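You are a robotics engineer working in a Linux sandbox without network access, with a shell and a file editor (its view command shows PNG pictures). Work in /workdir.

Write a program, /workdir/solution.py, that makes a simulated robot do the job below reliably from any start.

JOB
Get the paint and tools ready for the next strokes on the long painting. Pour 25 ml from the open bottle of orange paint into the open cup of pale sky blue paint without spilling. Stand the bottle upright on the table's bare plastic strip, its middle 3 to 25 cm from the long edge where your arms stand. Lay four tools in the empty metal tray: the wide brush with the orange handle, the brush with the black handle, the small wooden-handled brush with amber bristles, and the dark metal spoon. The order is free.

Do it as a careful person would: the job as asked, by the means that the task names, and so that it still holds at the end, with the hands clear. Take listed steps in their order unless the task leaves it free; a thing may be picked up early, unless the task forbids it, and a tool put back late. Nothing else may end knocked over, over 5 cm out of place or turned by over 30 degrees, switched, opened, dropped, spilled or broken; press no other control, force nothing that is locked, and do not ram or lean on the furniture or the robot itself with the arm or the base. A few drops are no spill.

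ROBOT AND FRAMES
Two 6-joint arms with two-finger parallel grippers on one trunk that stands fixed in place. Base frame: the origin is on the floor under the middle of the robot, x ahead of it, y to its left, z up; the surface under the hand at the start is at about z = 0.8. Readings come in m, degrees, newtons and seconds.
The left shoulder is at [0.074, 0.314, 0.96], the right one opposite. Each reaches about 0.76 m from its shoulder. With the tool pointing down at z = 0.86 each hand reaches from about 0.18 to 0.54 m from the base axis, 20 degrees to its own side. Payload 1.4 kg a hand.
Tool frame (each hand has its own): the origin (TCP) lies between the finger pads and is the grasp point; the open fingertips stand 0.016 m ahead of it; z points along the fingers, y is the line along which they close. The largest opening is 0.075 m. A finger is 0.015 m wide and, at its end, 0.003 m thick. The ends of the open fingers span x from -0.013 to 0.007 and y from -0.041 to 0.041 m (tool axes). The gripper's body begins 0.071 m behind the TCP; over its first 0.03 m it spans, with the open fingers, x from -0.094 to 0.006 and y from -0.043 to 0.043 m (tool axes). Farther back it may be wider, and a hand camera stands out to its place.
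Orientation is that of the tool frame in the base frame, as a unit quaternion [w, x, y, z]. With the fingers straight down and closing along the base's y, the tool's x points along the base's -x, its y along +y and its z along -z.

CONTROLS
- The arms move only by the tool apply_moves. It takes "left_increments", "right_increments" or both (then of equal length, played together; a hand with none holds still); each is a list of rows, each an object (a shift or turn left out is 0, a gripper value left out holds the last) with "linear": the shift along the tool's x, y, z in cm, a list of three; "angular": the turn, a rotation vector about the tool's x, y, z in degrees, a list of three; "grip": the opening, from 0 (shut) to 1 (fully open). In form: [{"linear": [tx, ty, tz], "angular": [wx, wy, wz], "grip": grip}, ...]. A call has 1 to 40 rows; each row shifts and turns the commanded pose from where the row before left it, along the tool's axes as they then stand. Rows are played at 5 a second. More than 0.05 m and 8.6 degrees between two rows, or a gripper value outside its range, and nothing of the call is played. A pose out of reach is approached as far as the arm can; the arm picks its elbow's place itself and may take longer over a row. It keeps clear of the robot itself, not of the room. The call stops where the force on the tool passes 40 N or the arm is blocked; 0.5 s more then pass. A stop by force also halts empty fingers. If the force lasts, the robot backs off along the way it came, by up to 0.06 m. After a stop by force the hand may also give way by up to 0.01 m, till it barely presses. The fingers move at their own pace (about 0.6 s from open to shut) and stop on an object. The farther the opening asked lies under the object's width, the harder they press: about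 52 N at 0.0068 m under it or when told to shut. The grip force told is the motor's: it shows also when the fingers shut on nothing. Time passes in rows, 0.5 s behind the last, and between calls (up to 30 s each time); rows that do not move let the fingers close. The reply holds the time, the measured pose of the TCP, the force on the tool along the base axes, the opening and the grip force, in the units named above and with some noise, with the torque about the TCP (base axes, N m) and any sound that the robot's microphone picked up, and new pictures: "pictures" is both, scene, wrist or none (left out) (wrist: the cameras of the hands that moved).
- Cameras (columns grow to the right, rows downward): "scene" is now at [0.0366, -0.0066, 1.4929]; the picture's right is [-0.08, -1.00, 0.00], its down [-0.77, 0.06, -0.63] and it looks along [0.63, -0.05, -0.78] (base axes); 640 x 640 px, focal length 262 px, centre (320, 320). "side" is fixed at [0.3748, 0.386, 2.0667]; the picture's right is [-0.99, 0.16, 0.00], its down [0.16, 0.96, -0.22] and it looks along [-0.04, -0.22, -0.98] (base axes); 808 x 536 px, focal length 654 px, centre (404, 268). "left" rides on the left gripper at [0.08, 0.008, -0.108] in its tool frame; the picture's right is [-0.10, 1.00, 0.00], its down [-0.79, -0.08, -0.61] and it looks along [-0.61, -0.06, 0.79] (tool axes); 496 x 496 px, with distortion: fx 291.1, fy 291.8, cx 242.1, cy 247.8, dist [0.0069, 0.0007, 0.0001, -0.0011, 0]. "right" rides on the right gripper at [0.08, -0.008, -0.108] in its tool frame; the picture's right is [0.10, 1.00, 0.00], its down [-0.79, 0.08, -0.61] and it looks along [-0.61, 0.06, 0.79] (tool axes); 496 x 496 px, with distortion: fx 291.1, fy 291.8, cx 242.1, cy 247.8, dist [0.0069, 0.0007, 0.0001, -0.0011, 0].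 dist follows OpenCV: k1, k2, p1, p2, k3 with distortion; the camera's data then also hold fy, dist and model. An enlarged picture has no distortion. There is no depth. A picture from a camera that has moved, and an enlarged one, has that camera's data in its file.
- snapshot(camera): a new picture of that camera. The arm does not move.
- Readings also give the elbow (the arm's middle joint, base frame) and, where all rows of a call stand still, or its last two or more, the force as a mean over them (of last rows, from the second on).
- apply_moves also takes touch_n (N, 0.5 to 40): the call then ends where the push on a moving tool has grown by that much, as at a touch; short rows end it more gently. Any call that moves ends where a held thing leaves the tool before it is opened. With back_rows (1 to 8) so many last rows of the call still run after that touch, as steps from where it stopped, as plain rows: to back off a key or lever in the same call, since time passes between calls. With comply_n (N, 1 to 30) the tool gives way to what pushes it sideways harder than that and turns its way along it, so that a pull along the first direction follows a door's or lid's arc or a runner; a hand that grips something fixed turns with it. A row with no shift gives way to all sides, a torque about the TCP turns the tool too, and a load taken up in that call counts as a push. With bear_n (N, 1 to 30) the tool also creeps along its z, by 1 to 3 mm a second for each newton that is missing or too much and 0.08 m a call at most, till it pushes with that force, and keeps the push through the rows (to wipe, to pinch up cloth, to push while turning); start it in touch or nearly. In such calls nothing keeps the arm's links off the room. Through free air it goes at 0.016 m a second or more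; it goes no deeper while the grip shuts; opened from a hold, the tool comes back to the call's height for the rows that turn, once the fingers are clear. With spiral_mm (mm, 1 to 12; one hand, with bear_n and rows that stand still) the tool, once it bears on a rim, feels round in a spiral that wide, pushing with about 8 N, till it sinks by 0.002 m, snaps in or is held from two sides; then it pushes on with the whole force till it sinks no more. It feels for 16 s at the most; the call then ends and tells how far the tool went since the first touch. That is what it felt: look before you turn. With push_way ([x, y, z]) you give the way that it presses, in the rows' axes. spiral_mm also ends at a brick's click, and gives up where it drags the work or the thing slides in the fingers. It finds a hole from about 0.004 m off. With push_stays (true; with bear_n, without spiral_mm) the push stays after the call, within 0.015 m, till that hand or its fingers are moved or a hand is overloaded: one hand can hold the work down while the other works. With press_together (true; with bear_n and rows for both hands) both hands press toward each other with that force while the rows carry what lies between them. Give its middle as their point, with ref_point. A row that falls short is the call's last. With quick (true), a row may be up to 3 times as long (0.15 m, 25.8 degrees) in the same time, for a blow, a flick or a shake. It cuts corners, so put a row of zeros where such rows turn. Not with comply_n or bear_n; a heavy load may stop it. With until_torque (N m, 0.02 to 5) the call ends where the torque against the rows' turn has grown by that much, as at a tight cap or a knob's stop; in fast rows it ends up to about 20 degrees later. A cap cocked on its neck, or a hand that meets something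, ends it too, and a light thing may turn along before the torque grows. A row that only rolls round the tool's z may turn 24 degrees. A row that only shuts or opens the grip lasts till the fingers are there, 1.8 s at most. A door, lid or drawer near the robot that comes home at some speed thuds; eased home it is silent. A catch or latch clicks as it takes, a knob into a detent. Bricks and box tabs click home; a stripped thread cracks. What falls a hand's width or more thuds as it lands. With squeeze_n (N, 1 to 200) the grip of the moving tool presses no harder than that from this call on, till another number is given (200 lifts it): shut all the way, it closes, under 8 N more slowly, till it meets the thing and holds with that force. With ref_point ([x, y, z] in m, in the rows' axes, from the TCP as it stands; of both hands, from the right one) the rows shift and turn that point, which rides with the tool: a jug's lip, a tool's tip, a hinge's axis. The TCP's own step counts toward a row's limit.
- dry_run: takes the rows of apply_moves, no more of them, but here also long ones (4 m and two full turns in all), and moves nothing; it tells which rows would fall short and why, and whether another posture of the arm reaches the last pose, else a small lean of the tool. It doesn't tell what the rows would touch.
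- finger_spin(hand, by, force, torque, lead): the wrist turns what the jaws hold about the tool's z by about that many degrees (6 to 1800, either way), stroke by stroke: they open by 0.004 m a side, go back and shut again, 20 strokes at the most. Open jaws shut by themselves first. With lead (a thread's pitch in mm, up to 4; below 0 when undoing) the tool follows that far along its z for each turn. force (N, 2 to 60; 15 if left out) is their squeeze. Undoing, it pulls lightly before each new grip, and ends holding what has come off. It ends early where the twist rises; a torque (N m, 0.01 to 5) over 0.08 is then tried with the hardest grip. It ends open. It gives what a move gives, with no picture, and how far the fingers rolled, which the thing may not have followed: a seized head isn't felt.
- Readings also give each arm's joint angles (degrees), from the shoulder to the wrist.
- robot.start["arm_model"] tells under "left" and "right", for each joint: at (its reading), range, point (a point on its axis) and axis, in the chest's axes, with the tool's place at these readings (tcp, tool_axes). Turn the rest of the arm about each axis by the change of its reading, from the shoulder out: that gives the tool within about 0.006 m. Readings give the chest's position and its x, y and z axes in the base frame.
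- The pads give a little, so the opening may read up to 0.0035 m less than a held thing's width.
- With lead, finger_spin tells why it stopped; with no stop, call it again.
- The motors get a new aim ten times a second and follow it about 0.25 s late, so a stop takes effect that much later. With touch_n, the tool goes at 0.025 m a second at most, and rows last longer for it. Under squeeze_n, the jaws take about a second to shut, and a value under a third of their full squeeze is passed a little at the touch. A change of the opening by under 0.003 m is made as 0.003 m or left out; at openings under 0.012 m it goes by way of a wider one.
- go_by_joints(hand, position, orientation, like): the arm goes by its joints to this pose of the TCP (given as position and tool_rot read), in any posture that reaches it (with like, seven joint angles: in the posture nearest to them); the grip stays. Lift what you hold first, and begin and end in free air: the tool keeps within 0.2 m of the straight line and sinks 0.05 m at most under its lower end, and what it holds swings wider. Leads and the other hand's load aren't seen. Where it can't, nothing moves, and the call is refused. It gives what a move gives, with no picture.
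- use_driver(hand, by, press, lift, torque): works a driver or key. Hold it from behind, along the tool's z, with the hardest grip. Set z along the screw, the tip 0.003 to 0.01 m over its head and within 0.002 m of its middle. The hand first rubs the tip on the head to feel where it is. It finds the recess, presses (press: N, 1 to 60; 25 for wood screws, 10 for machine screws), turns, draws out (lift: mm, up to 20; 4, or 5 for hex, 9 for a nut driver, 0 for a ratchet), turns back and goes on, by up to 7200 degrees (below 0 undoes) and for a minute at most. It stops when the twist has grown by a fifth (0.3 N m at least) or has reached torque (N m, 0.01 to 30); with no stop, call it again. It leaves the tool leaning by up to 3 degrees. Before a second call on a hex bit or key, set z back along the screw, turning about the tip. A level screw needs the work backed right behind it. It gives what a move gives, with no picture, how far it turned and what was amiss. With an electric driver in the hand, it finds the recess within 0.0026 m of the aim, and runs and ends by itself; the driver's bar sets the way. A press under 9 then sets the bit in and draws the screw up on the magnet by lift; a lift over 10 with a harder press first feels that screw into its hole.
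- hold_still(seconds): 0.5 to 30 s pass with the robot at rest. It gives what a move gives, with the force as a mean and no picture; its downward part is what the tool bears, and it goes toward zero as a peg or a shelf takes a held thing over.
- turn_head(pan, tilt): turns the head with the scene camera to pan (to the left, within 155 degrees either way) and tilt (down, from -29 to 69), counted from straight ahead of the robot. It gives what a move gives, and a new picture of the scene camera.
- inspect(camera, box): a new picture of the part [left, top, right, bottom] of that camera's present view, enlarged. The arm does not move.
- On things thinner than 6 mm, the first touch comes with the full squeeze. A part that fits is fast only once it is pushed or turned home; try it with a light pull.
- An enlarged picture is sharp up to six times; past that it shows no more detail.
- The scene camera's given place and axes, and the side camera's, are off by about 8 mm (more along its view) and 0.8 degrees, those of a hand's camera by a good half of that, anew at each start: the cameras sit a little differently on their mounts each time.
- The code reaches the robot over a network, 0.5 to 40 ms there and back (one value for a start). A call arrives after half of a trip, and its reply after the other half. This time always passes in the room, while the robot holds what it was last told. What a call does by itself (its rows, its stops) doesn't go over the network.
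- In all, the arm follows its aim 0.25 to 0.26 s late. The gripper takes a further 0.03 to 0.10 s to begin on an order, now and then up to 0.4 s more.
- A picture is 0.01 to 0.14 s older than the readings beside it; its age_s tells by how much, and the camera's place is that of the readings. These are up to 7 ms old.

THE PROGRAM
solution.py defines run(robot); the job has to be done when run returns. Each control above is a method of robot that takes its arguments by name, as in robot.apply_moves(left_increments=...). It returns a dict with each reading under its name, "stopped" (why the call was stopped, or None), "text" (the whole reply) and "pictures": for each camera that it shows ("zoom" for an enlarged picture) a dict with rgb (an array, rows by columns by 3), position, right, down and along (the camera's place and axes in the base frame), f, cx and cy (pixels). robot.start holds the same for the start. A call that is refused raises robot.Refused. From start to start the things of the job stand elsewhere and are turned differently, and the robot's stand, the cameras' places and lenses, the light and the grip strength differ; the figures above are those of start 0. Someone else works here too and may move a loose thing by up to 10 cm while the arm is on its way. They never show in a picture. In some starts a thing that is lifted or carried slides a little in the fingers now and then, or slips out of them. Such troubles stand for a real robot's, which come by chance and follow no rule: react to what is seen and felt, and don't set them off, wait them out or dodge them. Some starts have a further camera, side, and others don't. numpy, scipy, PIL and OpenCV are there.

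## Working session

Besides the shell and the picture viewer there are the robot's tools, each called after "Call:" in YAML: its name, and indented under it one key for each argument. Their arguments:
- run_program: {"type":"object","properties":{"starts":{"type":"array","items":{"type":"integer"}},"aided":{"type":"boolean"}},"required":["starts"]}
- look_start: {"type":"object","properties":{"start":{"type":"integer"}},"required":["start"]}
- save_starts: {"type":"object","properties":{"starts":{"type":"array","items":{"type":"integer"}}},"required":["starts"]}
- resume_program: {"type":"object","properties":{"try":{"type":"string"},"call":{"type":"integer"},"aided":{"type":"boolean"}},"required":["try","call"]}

Start 0 reads:
time: 0.0
left_position: [0.2792, 0.5759, 0.8872]
left_tool_rot: [0.001, -0.003, 1.0, 0.004]
left_force: [-0.4, -1.1, -0.1]
left_moment: [0.0, 0.0, 0.01]
left_grip_width: 0.075
left_grip_force: 0.0
left_joint angles: [-46.3, 26.3, 0.0, 93.3, 59.9, 90.2, -46.1]
left_elbow: [0.1551, 0.3991, 1.197]
right_position: [0.3981, -0.2999, 0.8846]
right_tool_rot: [0.002, -0.001, 1.0, 0.003]
right_force: [0.8, 0.6, 0.7]
right_moment: [0.01, 0.01, 0.0]
right_grip_width: 0.075
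right_grip_force: 0.0
right_joint angles: [-0.1, 26.8, 0.0, 93.2, 59.8, 89.6, -0.3]
right_elbow: [0.199, -0.2998, 1.1961]
chest position: [-0.0003, -0.0001, 0.96]
chest axes: [[1.0, 0.0, 0.0], [0.0, 1.0, 0.0], [0.0, 0.0, 1.0]]
head pan, tilt: [-4.6, 50.8]
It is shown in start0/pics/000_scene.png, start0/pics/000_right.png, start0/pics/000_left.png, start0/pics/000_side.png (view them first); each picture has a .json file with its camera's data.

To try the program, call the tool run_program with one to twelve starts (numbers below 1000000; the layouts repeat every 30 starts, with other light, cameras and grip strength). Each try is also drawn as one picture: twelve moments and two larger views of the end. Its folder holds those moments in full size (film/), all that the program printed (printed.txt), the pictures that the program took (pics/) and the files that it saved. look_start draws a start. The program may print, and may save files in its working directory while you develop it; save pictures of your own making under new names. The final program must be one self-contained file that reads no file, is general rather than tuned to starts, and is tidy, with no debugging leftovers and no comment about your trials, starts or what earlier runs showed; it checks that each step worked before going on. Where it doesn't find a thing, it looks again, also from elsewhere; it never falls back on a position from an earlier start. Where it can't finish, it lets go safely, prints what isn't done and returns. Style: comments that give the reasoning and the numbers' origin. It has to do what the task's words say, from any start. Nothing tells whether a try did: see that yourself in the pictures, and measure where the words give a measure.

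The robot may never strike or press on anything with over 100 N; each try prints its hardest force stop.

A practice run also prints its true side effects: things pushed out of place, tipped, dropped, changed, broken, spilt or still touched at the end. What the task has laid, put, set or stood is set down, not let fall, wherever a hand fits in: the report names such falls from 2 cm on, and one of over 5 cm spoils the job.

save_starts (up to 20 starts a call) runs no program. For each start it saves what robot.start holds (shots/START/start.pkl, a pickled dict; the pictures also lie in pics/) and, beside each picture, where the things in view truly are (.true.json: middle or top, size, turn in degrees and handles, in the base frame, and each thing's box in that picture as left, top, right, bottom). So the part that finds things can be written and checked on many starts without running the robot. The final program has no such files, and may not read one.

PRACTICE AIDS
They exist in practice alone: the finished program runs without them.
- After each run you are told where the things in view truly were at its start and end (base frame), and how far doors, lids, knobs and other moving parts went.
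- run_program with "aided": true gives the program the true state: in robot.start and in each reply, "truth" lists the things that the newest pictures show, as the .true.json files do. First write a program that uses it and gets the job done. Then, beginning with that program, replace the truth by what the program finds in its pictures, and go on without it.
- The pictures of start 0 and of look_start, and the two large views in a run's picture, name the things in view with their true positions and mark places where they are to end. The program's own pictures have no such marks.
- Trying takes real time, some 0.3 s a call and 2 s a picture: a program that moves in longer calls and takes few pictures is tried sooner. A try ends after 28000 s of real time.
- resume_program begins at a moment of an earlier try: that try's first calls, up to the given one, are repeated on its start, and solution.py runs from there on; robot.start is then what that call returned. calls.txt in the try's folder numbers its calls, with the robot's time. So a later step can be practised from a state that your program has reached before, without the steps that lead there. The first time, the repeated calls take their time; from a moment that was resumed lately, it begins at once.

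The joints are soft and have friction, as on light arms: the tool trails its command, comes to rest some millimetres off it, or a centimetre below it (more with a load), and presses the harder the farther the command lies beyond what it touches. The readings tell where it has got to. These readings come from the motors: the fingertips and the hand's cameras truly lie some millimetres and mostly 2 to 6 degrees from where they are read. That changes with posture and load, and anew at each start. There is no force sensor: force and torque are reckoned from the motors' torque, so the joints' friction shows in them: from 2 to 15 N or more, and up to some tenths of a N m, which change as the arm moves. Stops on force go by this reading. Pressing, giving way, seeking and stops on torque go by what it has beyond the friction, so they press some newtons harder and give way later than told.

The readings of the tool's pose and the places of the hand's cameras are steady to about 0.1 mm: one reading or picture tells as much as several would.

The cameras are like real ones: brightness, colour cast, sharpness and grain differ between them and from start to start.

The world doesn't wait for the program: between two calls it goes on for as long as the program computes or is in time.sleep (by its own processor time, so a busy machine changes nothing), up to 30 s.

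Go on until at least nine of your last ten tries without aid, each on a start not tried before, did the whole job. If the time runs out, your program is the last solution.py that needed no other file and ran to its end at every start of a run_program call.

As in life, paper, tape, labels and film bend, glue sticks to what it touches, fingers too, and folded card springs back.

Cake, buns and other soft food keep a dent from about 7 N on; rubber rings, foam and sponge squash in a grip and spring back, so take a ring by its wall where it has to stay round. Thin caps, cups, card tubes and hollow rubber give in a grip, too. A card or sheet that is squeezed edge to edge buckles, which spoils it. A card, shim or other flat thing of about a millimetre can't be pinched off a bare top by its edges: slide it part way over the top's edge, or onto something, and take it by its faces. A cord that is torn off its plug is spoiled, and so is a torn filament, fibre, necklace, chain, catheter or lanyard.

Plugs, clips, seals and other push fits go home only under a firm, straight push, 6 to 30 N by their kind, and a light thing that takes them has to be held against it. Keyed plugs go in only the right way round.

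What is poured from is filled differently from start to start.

```bash
cd /workdir; ls -laR . | head -50; cat start0/pics/*.json; nproc; free -g; python3 -V; pip list 2>/dev/null
```

```text
.:
total 16
drwxr-xr-x  4 agent agent 4096 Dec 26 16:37 .
drwxr-xr-x 22 root  root  4096 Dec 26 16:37 ..
drwxr-xr-x  2 agent agent 4096 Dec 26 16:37 pics
drwxr-xr-x  3 agent agent 4096 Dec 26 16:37 start0

./pics:
total 8
drwxr-xr-x 2 agent agent 4096 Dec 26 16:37 .
drwxr-xr-x 4 agent agent 4096 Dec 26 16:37 ..

./start0:
total 12
drwxr-xr-x 3 agent agent 4096 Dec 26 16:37 .
drwxr-xr-x 4 agent agent 4096 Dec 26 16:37 ..
drwxr-xr-x 2 agent agent 4096 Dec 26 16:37 pics

./start0/pics:
total 1804
drwxr-xr-x 2 agent agent   4096 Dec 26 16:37 .
drwxr-xr-x 3 agent agent   4096 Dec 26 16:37 ..
-rw-r--r-- 1 agent agent    275 Jan  1  1970 000_left.json
-rw-r--r-- 1 agent agent 306796 Jan  1  1970 000_left.png
-rw-r--r-- 1 agent agent    277 Jan  1  1970 000_right.json
-rw-r--r-- 1 agent agent 296649 Jan  1  1970 000_right.png
-rw-r--r-- 1 agent agent    200 Jan  1  1970 000_scene.json
-rw-r--r-- 1 agent agent 538293 Jan  1  1970 000_scene.png
-rw-r--r-- 1 agent agent    195 Jan  1  1970 000_side.json
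-rw-r--r-- 1 agent agent 674621 Jan  1  1970 000_side.png
{"position": [0.1988, 0.5825, 0.9942], "right": [0.0938, 0.9955, 0.0069], "down": [0.7861, -0.0783, 0.6131], "along": [0.6109, -0.0521, -0.79], "f": 291.1, "cx": 242.1, "cy": 247.8, "fy": 291.8, "dist": [0.0069, 0.0007, 0.0001, -0.0011, 0], "model": "radial", "age_s": 0.028}{"position": [0.3163, -0.3076, 0.9921], "right": [-0.0988, 0.9951, 0.0057], "down": [0.7851, 0.0744, 0.6149], "along": [0.6115, 0.0653, -0.7885], "f": 291.1, "cx": 242.1, "cy": 247.8, "fy": 291.8, "dist": [0.0069, 0.0007, 0.0001, -0.0011, 0], "model": "radial", "age_s": 0.021}{"position": [0.0366, -0.0066, 1.4929], "right": [-0.0798, -0.9968, 0.0], "down": [-0.7729, 0.0619, -0.6315], "along": [0.6295, -0.0504, -0.7754], "f": 261.7, "cx": 320.0, "cy": 320.0, "age_s": 0.042}{"position": [0.3748, 0.386, 2.0667], "right": [-0.9866, 0.163, 0.0], "down": [0.159, 0.9625, -0.2196], "along": [-0.0358, -0.2166, -0.9756], "f": 653.6, "cx": 404.0, "cy": 268.0, "age_s": 0.047}2
               total        used        free      shared  buff/cache   available
Mem:               3           0           3           0           0           3
Swap:              0           0           0
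Python 3.13.15
```

View /workdir/start0/pics/000_scene.png

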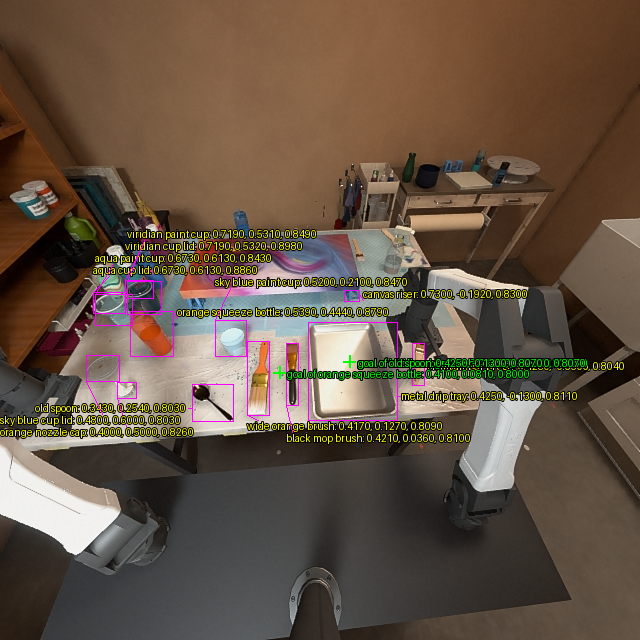

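View /workdir/start0/pics/000_side.png

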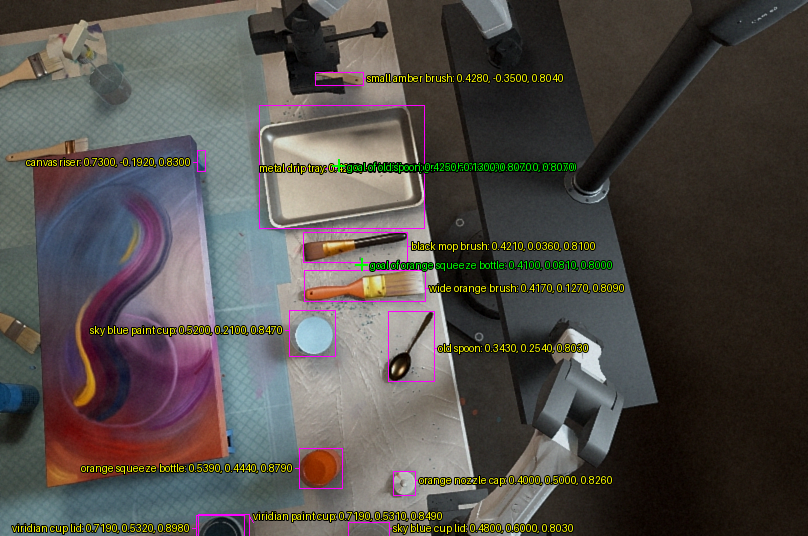

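View /workdir/start0/pics/000_left.png

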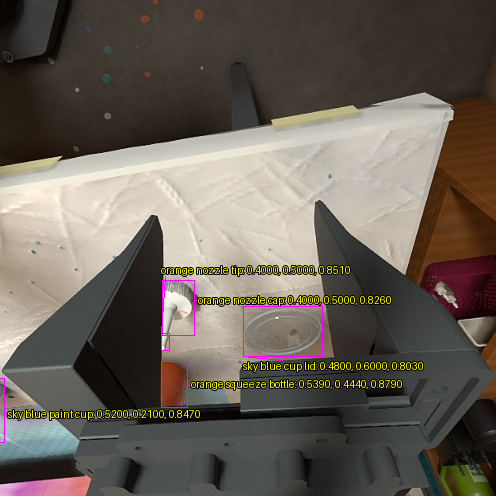

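View /workdir/start0/pics/000_right.png

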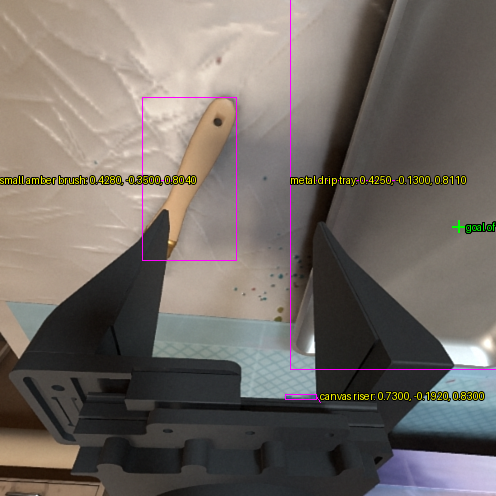

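Call:
save_starts:
  starts: [0,1,2,3,4,5,6,7,8,9,10,11,12,13,14,15,16,17,18,19]

```text
shots/0: start.pkl, pics/000_scene.true.json, pics/000_right.true.json, pics/000_left.true.json, pics/000_side.true.json
shots/1: start.pkl, pics/000_scene.true.json, pics/000_right.true.json, pics/000_left.true.json, pics/000_side.true.json
shots/2: start.pkl, pics/000_scene.true.json, pics/000_right.true.json, pics/000_left.true.json, pics/000_side.true.json
shots/3: start.pkl, pics/000_scene.true.json, pics/000_right.true.json, pics/000_left.true.json, pics/000_side.true.json
shots/4: start.pkl, pics/000_scene.true.json, pics/000_right.true.json, pics/000_left.true.json, pics/000_side.true.json
shots/5: start.pkl, pics/000_scene.true.json, pics/000_right.true.json, pics/000_left.true.json, pics/000_side.true.json
shots/6: start.pkl, pics/000_scene.true.json, pics/000_right.true.json, pics/000_left.true.json, pics/000_side.true.json
shots/7: start.pkl, pics/000_scene.true.json, pics/000_right.true.json, pics/000_left.true.json, pics/000_side.true.json
shots/8: start.pkl, pics/000_scene.true.json, pics/000_right.true.json, pics/000_left.true.json, pics/000_side.true.json
shots/9: start.pkl, pics/000_scene.true.json, pics/000_right.true.json, pics/000_left.true.json, pics/000_side.true.json
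shots/10: start.pkl, pics/000_scene.true.json, pics/000_right.true.json, pics/000_left.true.json, pics/000_side.true.json
shots/11: start.pkl, pics/000_scene.true.json, pics/000_right.true.json, pics/000_left.true.json, pics/000_side.true.json
shots/12: start.pkl, pics/000_scene.true.json, pics/000_right.true.json, pics/000_left.true.json, pics/000_side.true.json
shots/13: start.pkl, pics/000_scene.true.json, pics/000_right.true.json, pics/000_left.true.json, pics/000_side.true.json
shots/14: start.pkl, pics/000_scene.true.json, pics/000_right.true.json, pics/000_left.true.json, pics/000_side.true.json
shots/15: start.pkl, pics/000_scene.true.json, pics/000_right.true.json, pics/000_left.true.json, pics/000_side.true.json
shots/16: start.pkl, pics/000_scene.true.json, pics/000_right.true.json, pics/000_left.true.json, pics/000_side.true.json
shots/17: start.pkl, pics/000_scene.true.json, pics/000_right.true.json, pics/000_left.true.json, pics/000_side.true.json
shots/18: start.pkl, pics/000_scene.true.json, pics/000_right.true.json, pics/000_left.true.json, pics/000_side.true.json
shots/19: start.pkl, pics/000_scene.true.json, pics/000_right.true.json, pics/000_left.true.json, pics/000_side.true.json
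```

```bash
cd /workdir; ls -R shots/0; cat shots/0/pics/000_scene.true.json; echo; cat shots/0/pics/000_side.true.json; python3 -c "
import pickle
d=pickle.load(open('shots/0/start.pkl','rb'))
for k,v in d.items():
    if k=='pictures':
        for c,p in v.items(): print(c,{a:(b if a!='rgb' else b.shape) for a,b in p.items()})
    else: print(k,':',v)
"; python3 -c "
import numpy,scipy,cv2,PIL;print(numpy.__version__,scipy.__version__,cv2.__version__,PIL.__version__)"; ls /usr/local/lib/python3.13/site-packages; which gcc g++ cc
```

```text
shots/0:
pics
start.pkl

shots/0/pics:
000_left.json
000_left.png
000_left.true.json
000_right.json
000_right.png
000_right.true.json
000_scene.json
000_scene.png
000_scene.true.json
000_side.json
000_side.png
000_side.true.json
{"time_s": 0.0, "things": [{"name": "orange squeeze bottle", "centre": [0.539, 0.444, 0.879], "size": [0.06, 0.06, 0.158], "yaw": 92.0, "tilt": 0, "foot_top_z": [0.8, 0.958], "box": [130, 311, 173, 356]}, {"name": "sky blue paint cup", "centre": [0.52, 0.21, 0.847], "size": [0.079, 0.079, 0.094], "yaw": -90.0, "tilt": 0, "foot_top_z": [0.8, 0.894], "box": [215, 320, 246, 356]}, {"name": "bare front strip", "top": [0.41, 0.081, 0.8], "size": [1.16, 0.25], "yaw": -90.0}, {"name": "wide orange brush", "centre": [0.417, 0.127, 0.809], "size": [0.236, 0.05, 0.018], "yaw": 177.0, "tilt": 2, "foot_top_z": [0.799, 0.819], "box": [247, 341, 269, 415]}, {"name": "metal drip tray", "centre": [0.425, -0.13, 0.811], "size": [0.305, 0.215, 0.022], "yaw": 0.0, "tilt": 0, "foot_top_z": [0.8, 0.822], "box": [308, 322, 397, 420]}, {"name": "black mop brush", "centre": [0.421, 0.036, 0.81], "size": [0.21, 0.038, 0.021], "yaw": 0.0, "tilt": 4, "foot_top_z": [0.794, 0.826], "box": [286, 343, 298, 405]}, {"name": "small amber brush",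 "centre": [0.428, -0.35, 0.804], "size": [0.164, 0.028, 0.008], "yaw": -25.0, "tilt": 1, "foot_top_z": [0.799, 0.809], "box": [412, 343, 424, 385]}, {"name": "old spoon", "centre": [0.343, 0.254, 0.803], "size": [0.155, 0.039, 0.011], "yaw": -130.0, "tilt": 4, "foot_top_z": [0.791, 0.814], "box": [192, 384, 233, 421]}, {"name": "orange nozzle tip", "centre": [0.4, 0.5, 0.851], "size": [0.01, 0.009, 0.011], "yaw": -90.0, "tilt": 0, "foot_top_z": [0.846, 0.857]}, {"name": "orange nozzle cap", "centre": [0.4, 0.5, 0.826], "size": [0.041, 0.041, 0.053], "yaw": -90.0, "tilt": 0, "foot_top_z": [0.8, 0.853], "box": [117, 382, 136, 398]}, {"name": "sky blue cup lid", "centre": [0.48, 0.6, 0.803], "size": [0.086, 0.086, 0.007], "yaw": -90.0, "tilt": 0, "foot_top_z": [0.8, 0.807], "box": [86, 355, 119, 381]}, {"name": "canvas riser", "centre": [0.73, -0.192, 0.83], "size": [0.045, 0.045, 0.06], "yaw": -76.0, "tilt": 0, "foot_top_z": [0.8, 0.86], "box": [344, 290, 359, 301]}, {"name": "aqua cup lid", "centre": [0.673, 0.613, 0.886], "size": [0.088, 0.088, 0.007], "yaw": 10.0, "tilt": 0, "foot_top_z": [0.882, 0.889], "box": [93, 292, 125, 313]}, {"name": "aqua paint cup", "centre": [0.673, 0.613, 0.843], "size": [0.081, 0.081, 0.086], "yaw": 10.0, "tilt": 0, "foot_top_z": [0.8, 0.886], "box": [95, 294, 132, 325]}, {"name": "viridian cup lid", "centre": [0.719, 0.532, 0.898], "size": [0.081, 0.081, 0.007], "yaw": -50.0, "tilt": 0, "foot_top_z": [0.894, 0.902], "box": [125, 280, 153, 298]}, {"name": "viridian paint cup", "centre": [0.719, 0.531, 0.849], "size": [0.074, 0.074, 0.098], "yaw": -50.0, "tilt": 0, "foot_top_z": [0.8, 0.899], "box": [127, 281, 161, 314]}]}
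{"time_s": 0.0, "things": [{"name": "orange squeeze bottle", "centre": [0.539, 0.444, 0.879], "size": [0.06, 0.06, 0.158], "yaw": 92.0, "tilt": 0, "foot_top_z": [0.8, 0.958], "box": [299, 448, 342, 488]}, {"name": "sky blue paint cup", "centre": [0.52, 0.21, 0.847], "size": [0.079, 0.079, 0.094], "yaw": -90.0, "tilt": 0, "foot_top_z": [0.8, 0.894], "box": [289, 310, 335, 356]}, {"name": "bare front strip", "top": [0.41, 0.081, 0.8], "size": [1.16, 0.25], "yaw": -90.0}, {"name": "wide orange brush", "centre": [0.417, 0.127, 0.809], "size": [0.236, 0.05, 0.018], "yaw": 177.0, "tilt": 2, "foot_top_z": [0.799, 0.819], "box": [304, 270, 425, 301]}, {"name": "metal drip tray", "centre": [0.425, -0.13, 0.811], "size": [0.305, 0.215, 0.022], "yaw": 0.0, "tilt": 0, "foot_top_z": [0.8, 0.822], "box": [259, 105, 424, 228]}, {"name": "black mop brush", "centre": [0.421, 0.036, 0.81], "size": [0.21, 0.038, 0.021], "yaw": 0.0, "tilt": 4, "foot_top_z": [0.794, 0.826], "box": [303, 232, 407, 262]}, {"name": "small amber brush", "centre": [0.428, -0.35, 0.804], "size": [0.164, 0.028, 0.008], "yaw": -25.0, "tilt": 1, "foot_top_z": [0.799, 0.809], "box": [315, 72, 363, 85]}, {"name": "old spoon", "centre": [0.343, 0.254, 0.803], "size": [0.155, 0.039, 0.011], "yaw": -130.0, "tilt": 4, "foot_top_z": [0.791, 0.814], "box": [388, 311, 434, 381]}, {"name": "orange nozzle tip", "centre": [0.4, 0.5, 0.851], "size": [0.01, 0.009, 0.011], "yaw": -90.0, "tilt": 0, "foot_top_z": [0.846, 0.857]}, {"name": "orange nozzle cap", "centre": [0.4, 0.5, 0.826], "size": [0.041, 0.041, 0.053], "yaw": -90.0, "tilt": 0, "foot_top_z": [0.8, 0.853], "box": [393, 471, 415, 495]}, {"name": "sky blue cup lid", "centre": [0.48, 0.6, 0.803], "size": [0.086, 0.086, 0.007], "yaw": -90.0, "tilt": 0, "foot_top_z": [0.8, 0.807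], "box": [348, 522, 389, 536]}, {"name": "canvas riser", "centre": [0.73, -0.192, 0.83], "size": [0.045, 0.045, 0.06], "yaw": -76.0, "tilt": 0, "foot_top_z": [0.8, 0.86], "box": [197, 150, 205, 171]}, {"name": "aqua cup lid", "centre": [0.673, 0.613, 0.886], "size": [0.088, 0.088, 0.007], "yaw": 10.0, "tilt": 0, "foot_top_z": [0.882, 0.889]}, {"name": "aqua paint cup", "centre": [0.673, 0.613, 0.843], "size": [0.081, 0.081, 0.086], "yaw": 10.0, "tilt": 0, "foot_top_z": [0.8, 0.886]}, {"name": "viridian cup lid", "centre": [0.719, 0.532, 0.898], "size": [0.081, 0.081, 0.007], "yaw": -50.0, "tilt": 0, "foot_top_z": [0.894, 0.902], "box": [196, 515, 244, 536]}, {"name": "viridian paint cup", "centre": [0.719, 0.531, 0.849], "size": [0.074, 0.074, 0.098], "yaw": -50.0, "tilt": 0, "foot_top_z": [0.8, 0.899], "box": [198, 514, 249, 536]}]}stopped : None
text : time: 0.0
left_position: [0.2792, 0.5759, 0.8872]
left_tool_rot: [0.001, -0.003, 1.0, 0.004]
left_force: [-0.4, -1.1, -0.1]
left_moment: [0.0, 0.0, 0.01]
left_grip_width: 0.075
left_grip_force: 0.0
left_joint angles: [-46.3, 26.3, 0.0, 93.3, 59.9, 90.2, -46.1]
left_elbow: [0.1551, 0.3991, 1.197]
right_position: [0.3981, -0.2999, 0.8846]
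right_tool_rot: [0.002, -0.001, 1.0, 0.003]
right_force: [0.8, 0.6, 0.7]
right_moment: [0.01, 0.01, 0.0]
right_grip_width: 0.075
right_grip_force: 0.0
right_joint angles: [-0.1, 26.8, 0.0, 93.2, 59.8, 89.6, -0.3]
right_elbow: [0.199, -0.2998, 1.1961]
chest position: [-0.0003, -0.0001, 0.96]
chest axes: [[1.0, 0.0, 0.0], [0.0, 1.0, 0.0], [0.0, 0.0, 1.0]]
head pan, tilt: [-4.6, 50.8]
time : 0.0
left_position : [0.2792, 0.5759, 0.8872]
left_tool_rot : [0.001, -0.003, 1.0, 0.004]
left_force : [-0.4, -1.1, -0.1]
left_moment : [0.0, 0.0, 0.01]
left_grip_width : 0.075
left_grip_force : 0.0
left_joint angles : [-46.3, 26.3, 0.0, 93.3, 59.9, 90.2, -46.1]
left_elbow : [0.1551, 0.3991, 1.197]
right_position : [0.3981, -0.2999, 0.8846]
right_tool_rot : [0.002, -0.001, 1.0, 0.003]
right_force : [0.8, 0.6, 0.7]
right_moment : [0.01, 0.01, 0.0]
right_grip_width : 0.075
right_grip_force : 0.0
right_joint angles : [-0.1, 26.8, 0.0, 93.2, 59.8, 89.6, -0.3]
right_elbow : [0.199, -0.2998, 1.1961]
chest position : [-0.0003, -0.0001, 0.96]
chest axes : [[1.0, 0.0, 0.0], [0.0, 1.0, 0.0], [0.0, 0.0, 1.0]]
head pan, tilt : [-4.6, 50.8]
scene {'position': array([ 0.0366, -0.0066,  1.4929]), 'right': array([-0.0798, -0.9968,  0.    ]), 'down': array([-0.7729,  0.0619, -0.6315]), 'along': array([ 0.6295, -0.0504, -0.7754]), 'f': 261.7, 'cx': 320.0, 'cy': 320.0, 'age_s': 0.042, 'rgb': (640, 640, 3)}
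right {'position': array([ 0.3163, -0.3076,  0.9921]), 'right': array([-0.0988,  0.9951,  0.0057]), 'down': array([0.7851, 0.0744, 0.6149]), 'along': array([ 0.6115,  0.0653, -0.7885]), 'f': 291.1, 'cx': 242.1, 'cy': 247.8, 'fy': 291.8, 'dist': array([ 0.0069,  0.0007,  0.0001, -0.0011,  0.    ]), 'model': 'radial', 'age_s': 0.021, 'rgb': (496, 496, 3)}
left {'position': array([0.1988, 0.5825, 0.9942]), 'right': array([0.0938, 0.9955, 0.0069]), 'down': array([ 0.7861, -0.0783,  0.6131]), 'along': array([ 0.6109, -0.0521, -0.79  ]), 'f': 291.1, 'cx': 242.1, 'cy': 247.8, 'fy': 291.8, 'dist': array([ 0.0069,  0.0007,  0.0001, -0.0011,  0.    ]), 'model': 'radial', 'age_s': 0.028, 'rgb': (496, 496, 3)}
side {'position': array([0.3748, 0.386 , 2.0667]), 'right': array([-0.9866,  0.163 ,  0.    ]), 'down': array([ 0.159 ,  0.9625, -0.2196]), 'along': array([-0.0358, -0.2166, -0.9756]), 'f': 653.6, 'cx': 404.0, 'cy': 268.0, 'age_s': 0.047, 'rgb': (536, 808, 3)}
arm_model : {'left': {'at': [-46.32, 26.32, 0.0, 93.32, 59.94, 90.21, -46.06], 'range': [[-148.0, 173.0], [-88.0, 118.0], [0.0, 0.0], [2.0, 175.0], [-88.0, 88.0], [2.0, 178.0], [-118.0, 118.0]], 'point': [[0.06, 0.3, -0.0409], [0.0738, 0.3144, 0.0], [0.0738, 0.3144, 0.0], [0.1547, 0.3991, 0.2366], [0.3223, 0.5745, 0.1676], [0.3499, 0.6035, 0.0939], [0.3227, 0.5752, 0.0583]], 'axis': [[0.0, 0.0, -1.0], [-0.7232, 0.6907, 0.0], [0.0, 0.0, 0.0], [-0.7232, 0.6907, 0.0], [-0.7232, 0.6907, 0.0], [0.6907, 0.7231, 0.0074], [-0.0025, -0.0079, 1.0]], 'slides': [False, False, False, False, False, False, False], 'tcp': [0.279, 0.5761, -0.0728], 'tool_axes': [[-1.0, -0.0045, -0.0025], [-0.0045, 1.0, 0.0079], [0.0025, 0.0079, -1.0]]}, 'right': {'at': [-0.15, 26.77, 0.0, 93.25, 59.79, 89.59, -0.26], 'range': [[-148.0, 173.0], [-88.0, 118.0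], [0.0, 0.0], [2.0, 175.0], [-88.0, 88.0], [2.0, 178.0], [-118.0, 118.0]], 'point': [[0.06, -0.3, -0.0409], [0.08, -0.3, 0.0], [0.08, -0.3, 0.0], [0.1989, -0.3003, 0.2357], [0.4411, -0.3009, 0.1651], [0.4808, -0.3011, 0.0912], [0.4414, -0.3007, 0.0558]], 'axis': [[0.0, 0.0, 1.0], [0.0025, 1.0, 0.0], [0.0, 0.0, 0.0], [0.0025, 1.0, 0.0], [0.0025, 1.0, 0.0], [-1.0, 0.0025, -0.0034], [0.0034, 0.0072, -1.0]], 'slides': [False, False, False, False, False, False, False], 'tcp': [0.3979, -0.2999, -0.0754], 'tool_axes': [[-1.0, -0.0019, -0.0034], [-0.002, 1.0, 0.0072], [0.0034, 0.0072, -1.0]]}}
which: no gcc in (/usr/local/sbin:/usr/local/bin:/usr/sbin:/usr/bin:/sbin:/bin)
which: no g++ in (/usr/local/sbin:/usr/local/bin:/usr/sbin:/usr/bin:/sbin:/bin)
which: no cc in (/usr/local/sbin:/usr/local/bin:/usr/sbin:/usr/bin:/sbin:/bin)
```

Call:
save_starts:
  starts: [20,21,22,23,24,25,26,27,28,29,30,31,32,33,34,35,36,37,38,39]

```text
shots/20: start.pkl, pics/000_scene.true.json, pics/000_right.true.json, pics/000_left.true.json, pics/000_side.true.json
shots/21: start.pkl, pics/000_scene.true.json, pics/000_right.true.json, pics/000_left.true.json, pics/000_side.true.json
shots/22: start.pkl, pics/000_scene.true.json, pics/000_right.true.json, pics/000_left.true.json, pics/000_side.true.json
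shots/23: start.pkl, pics/000_scene.true.json, pics/000_right.true.json, pics/000_left.true.json, pics/000_side.true.json
shots/24: start.pkl, pics/000_scene.true.json, pics/000_right.true.json, pics/000_left.true.json, pics/000_side.true.json
shots/25: start.pkl, pics/000_scene.true.json, pics/000_right.true.json, pics/000_left.true.json, pics/000_side.true.json
shots/26: start.pkl, pics/000_scene.true.json, pics/000_right.true.json, pics/000_left.true.json, pics/000_side.true.json
shots/27: start.pkl, pics/000_scene.true.json, pics/000_right.true.json, pics/000_left.true.json, pics/000_side.true.json
shots/28: start.pkl, pics/000_scene.true.json, pics/000_right.true.json, pics/000_left.true.json, pics/000_side.true.json
shots/29: start.pkl, pics/000_scene.true.json, pics/000_right.true.json, pics/000_left.true.json, pics/000_side.true.json
shots/30: start.pkl, pics/000_scene.true.json, pics/000_right.true.json, pics/000_left.true.json, pics/000_side.true.json
shots/31: start.pkl, pics/000_scene.true.json, pics/000_right.true.json, pics/000_left.true.json, pics/000_side.true.json
shots/32: start.pkl, pics/000_scene.true.json, pics/000_right.true.json, pics/000_left.true.json, pics/000_side.true.json
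shots/33: start.pkl, pics/000_scene.true.json, pics/000_right.true.json, pics/000_left.true.json, pics/000_side.true.json
shots/34: start.pkl, pics/000_scene.true.json, pics/000_right.true.json, pics/000_left.true.json, pics/000_side.true.json
shots/35: start.pkl, pics/000_scene.true.json, pics/000_right.true.json, pics/000_left.true.json, pics/000_side.true.json
shots/36: start.pkl, pics/000_scene.true.json, pics/000_right.true.json, pics/000_left.true.json, pics/000_side.true.json
shots/37: start.pkl, pics/000_scene.true.json, pics/000_right.true.json, pics/000_left.true.json, pics/000_side.true.json
shots/38: start.pkl, pics/000_scene.true.json, pics/000_right.true.json, pics/000_left.true.json, pics/000_side.true.json
shots/39: start.pkl, pics/000_scene.true.json, pics/000_right.true.json, pics/000_left.true.json, pics/000_side.true.json
```

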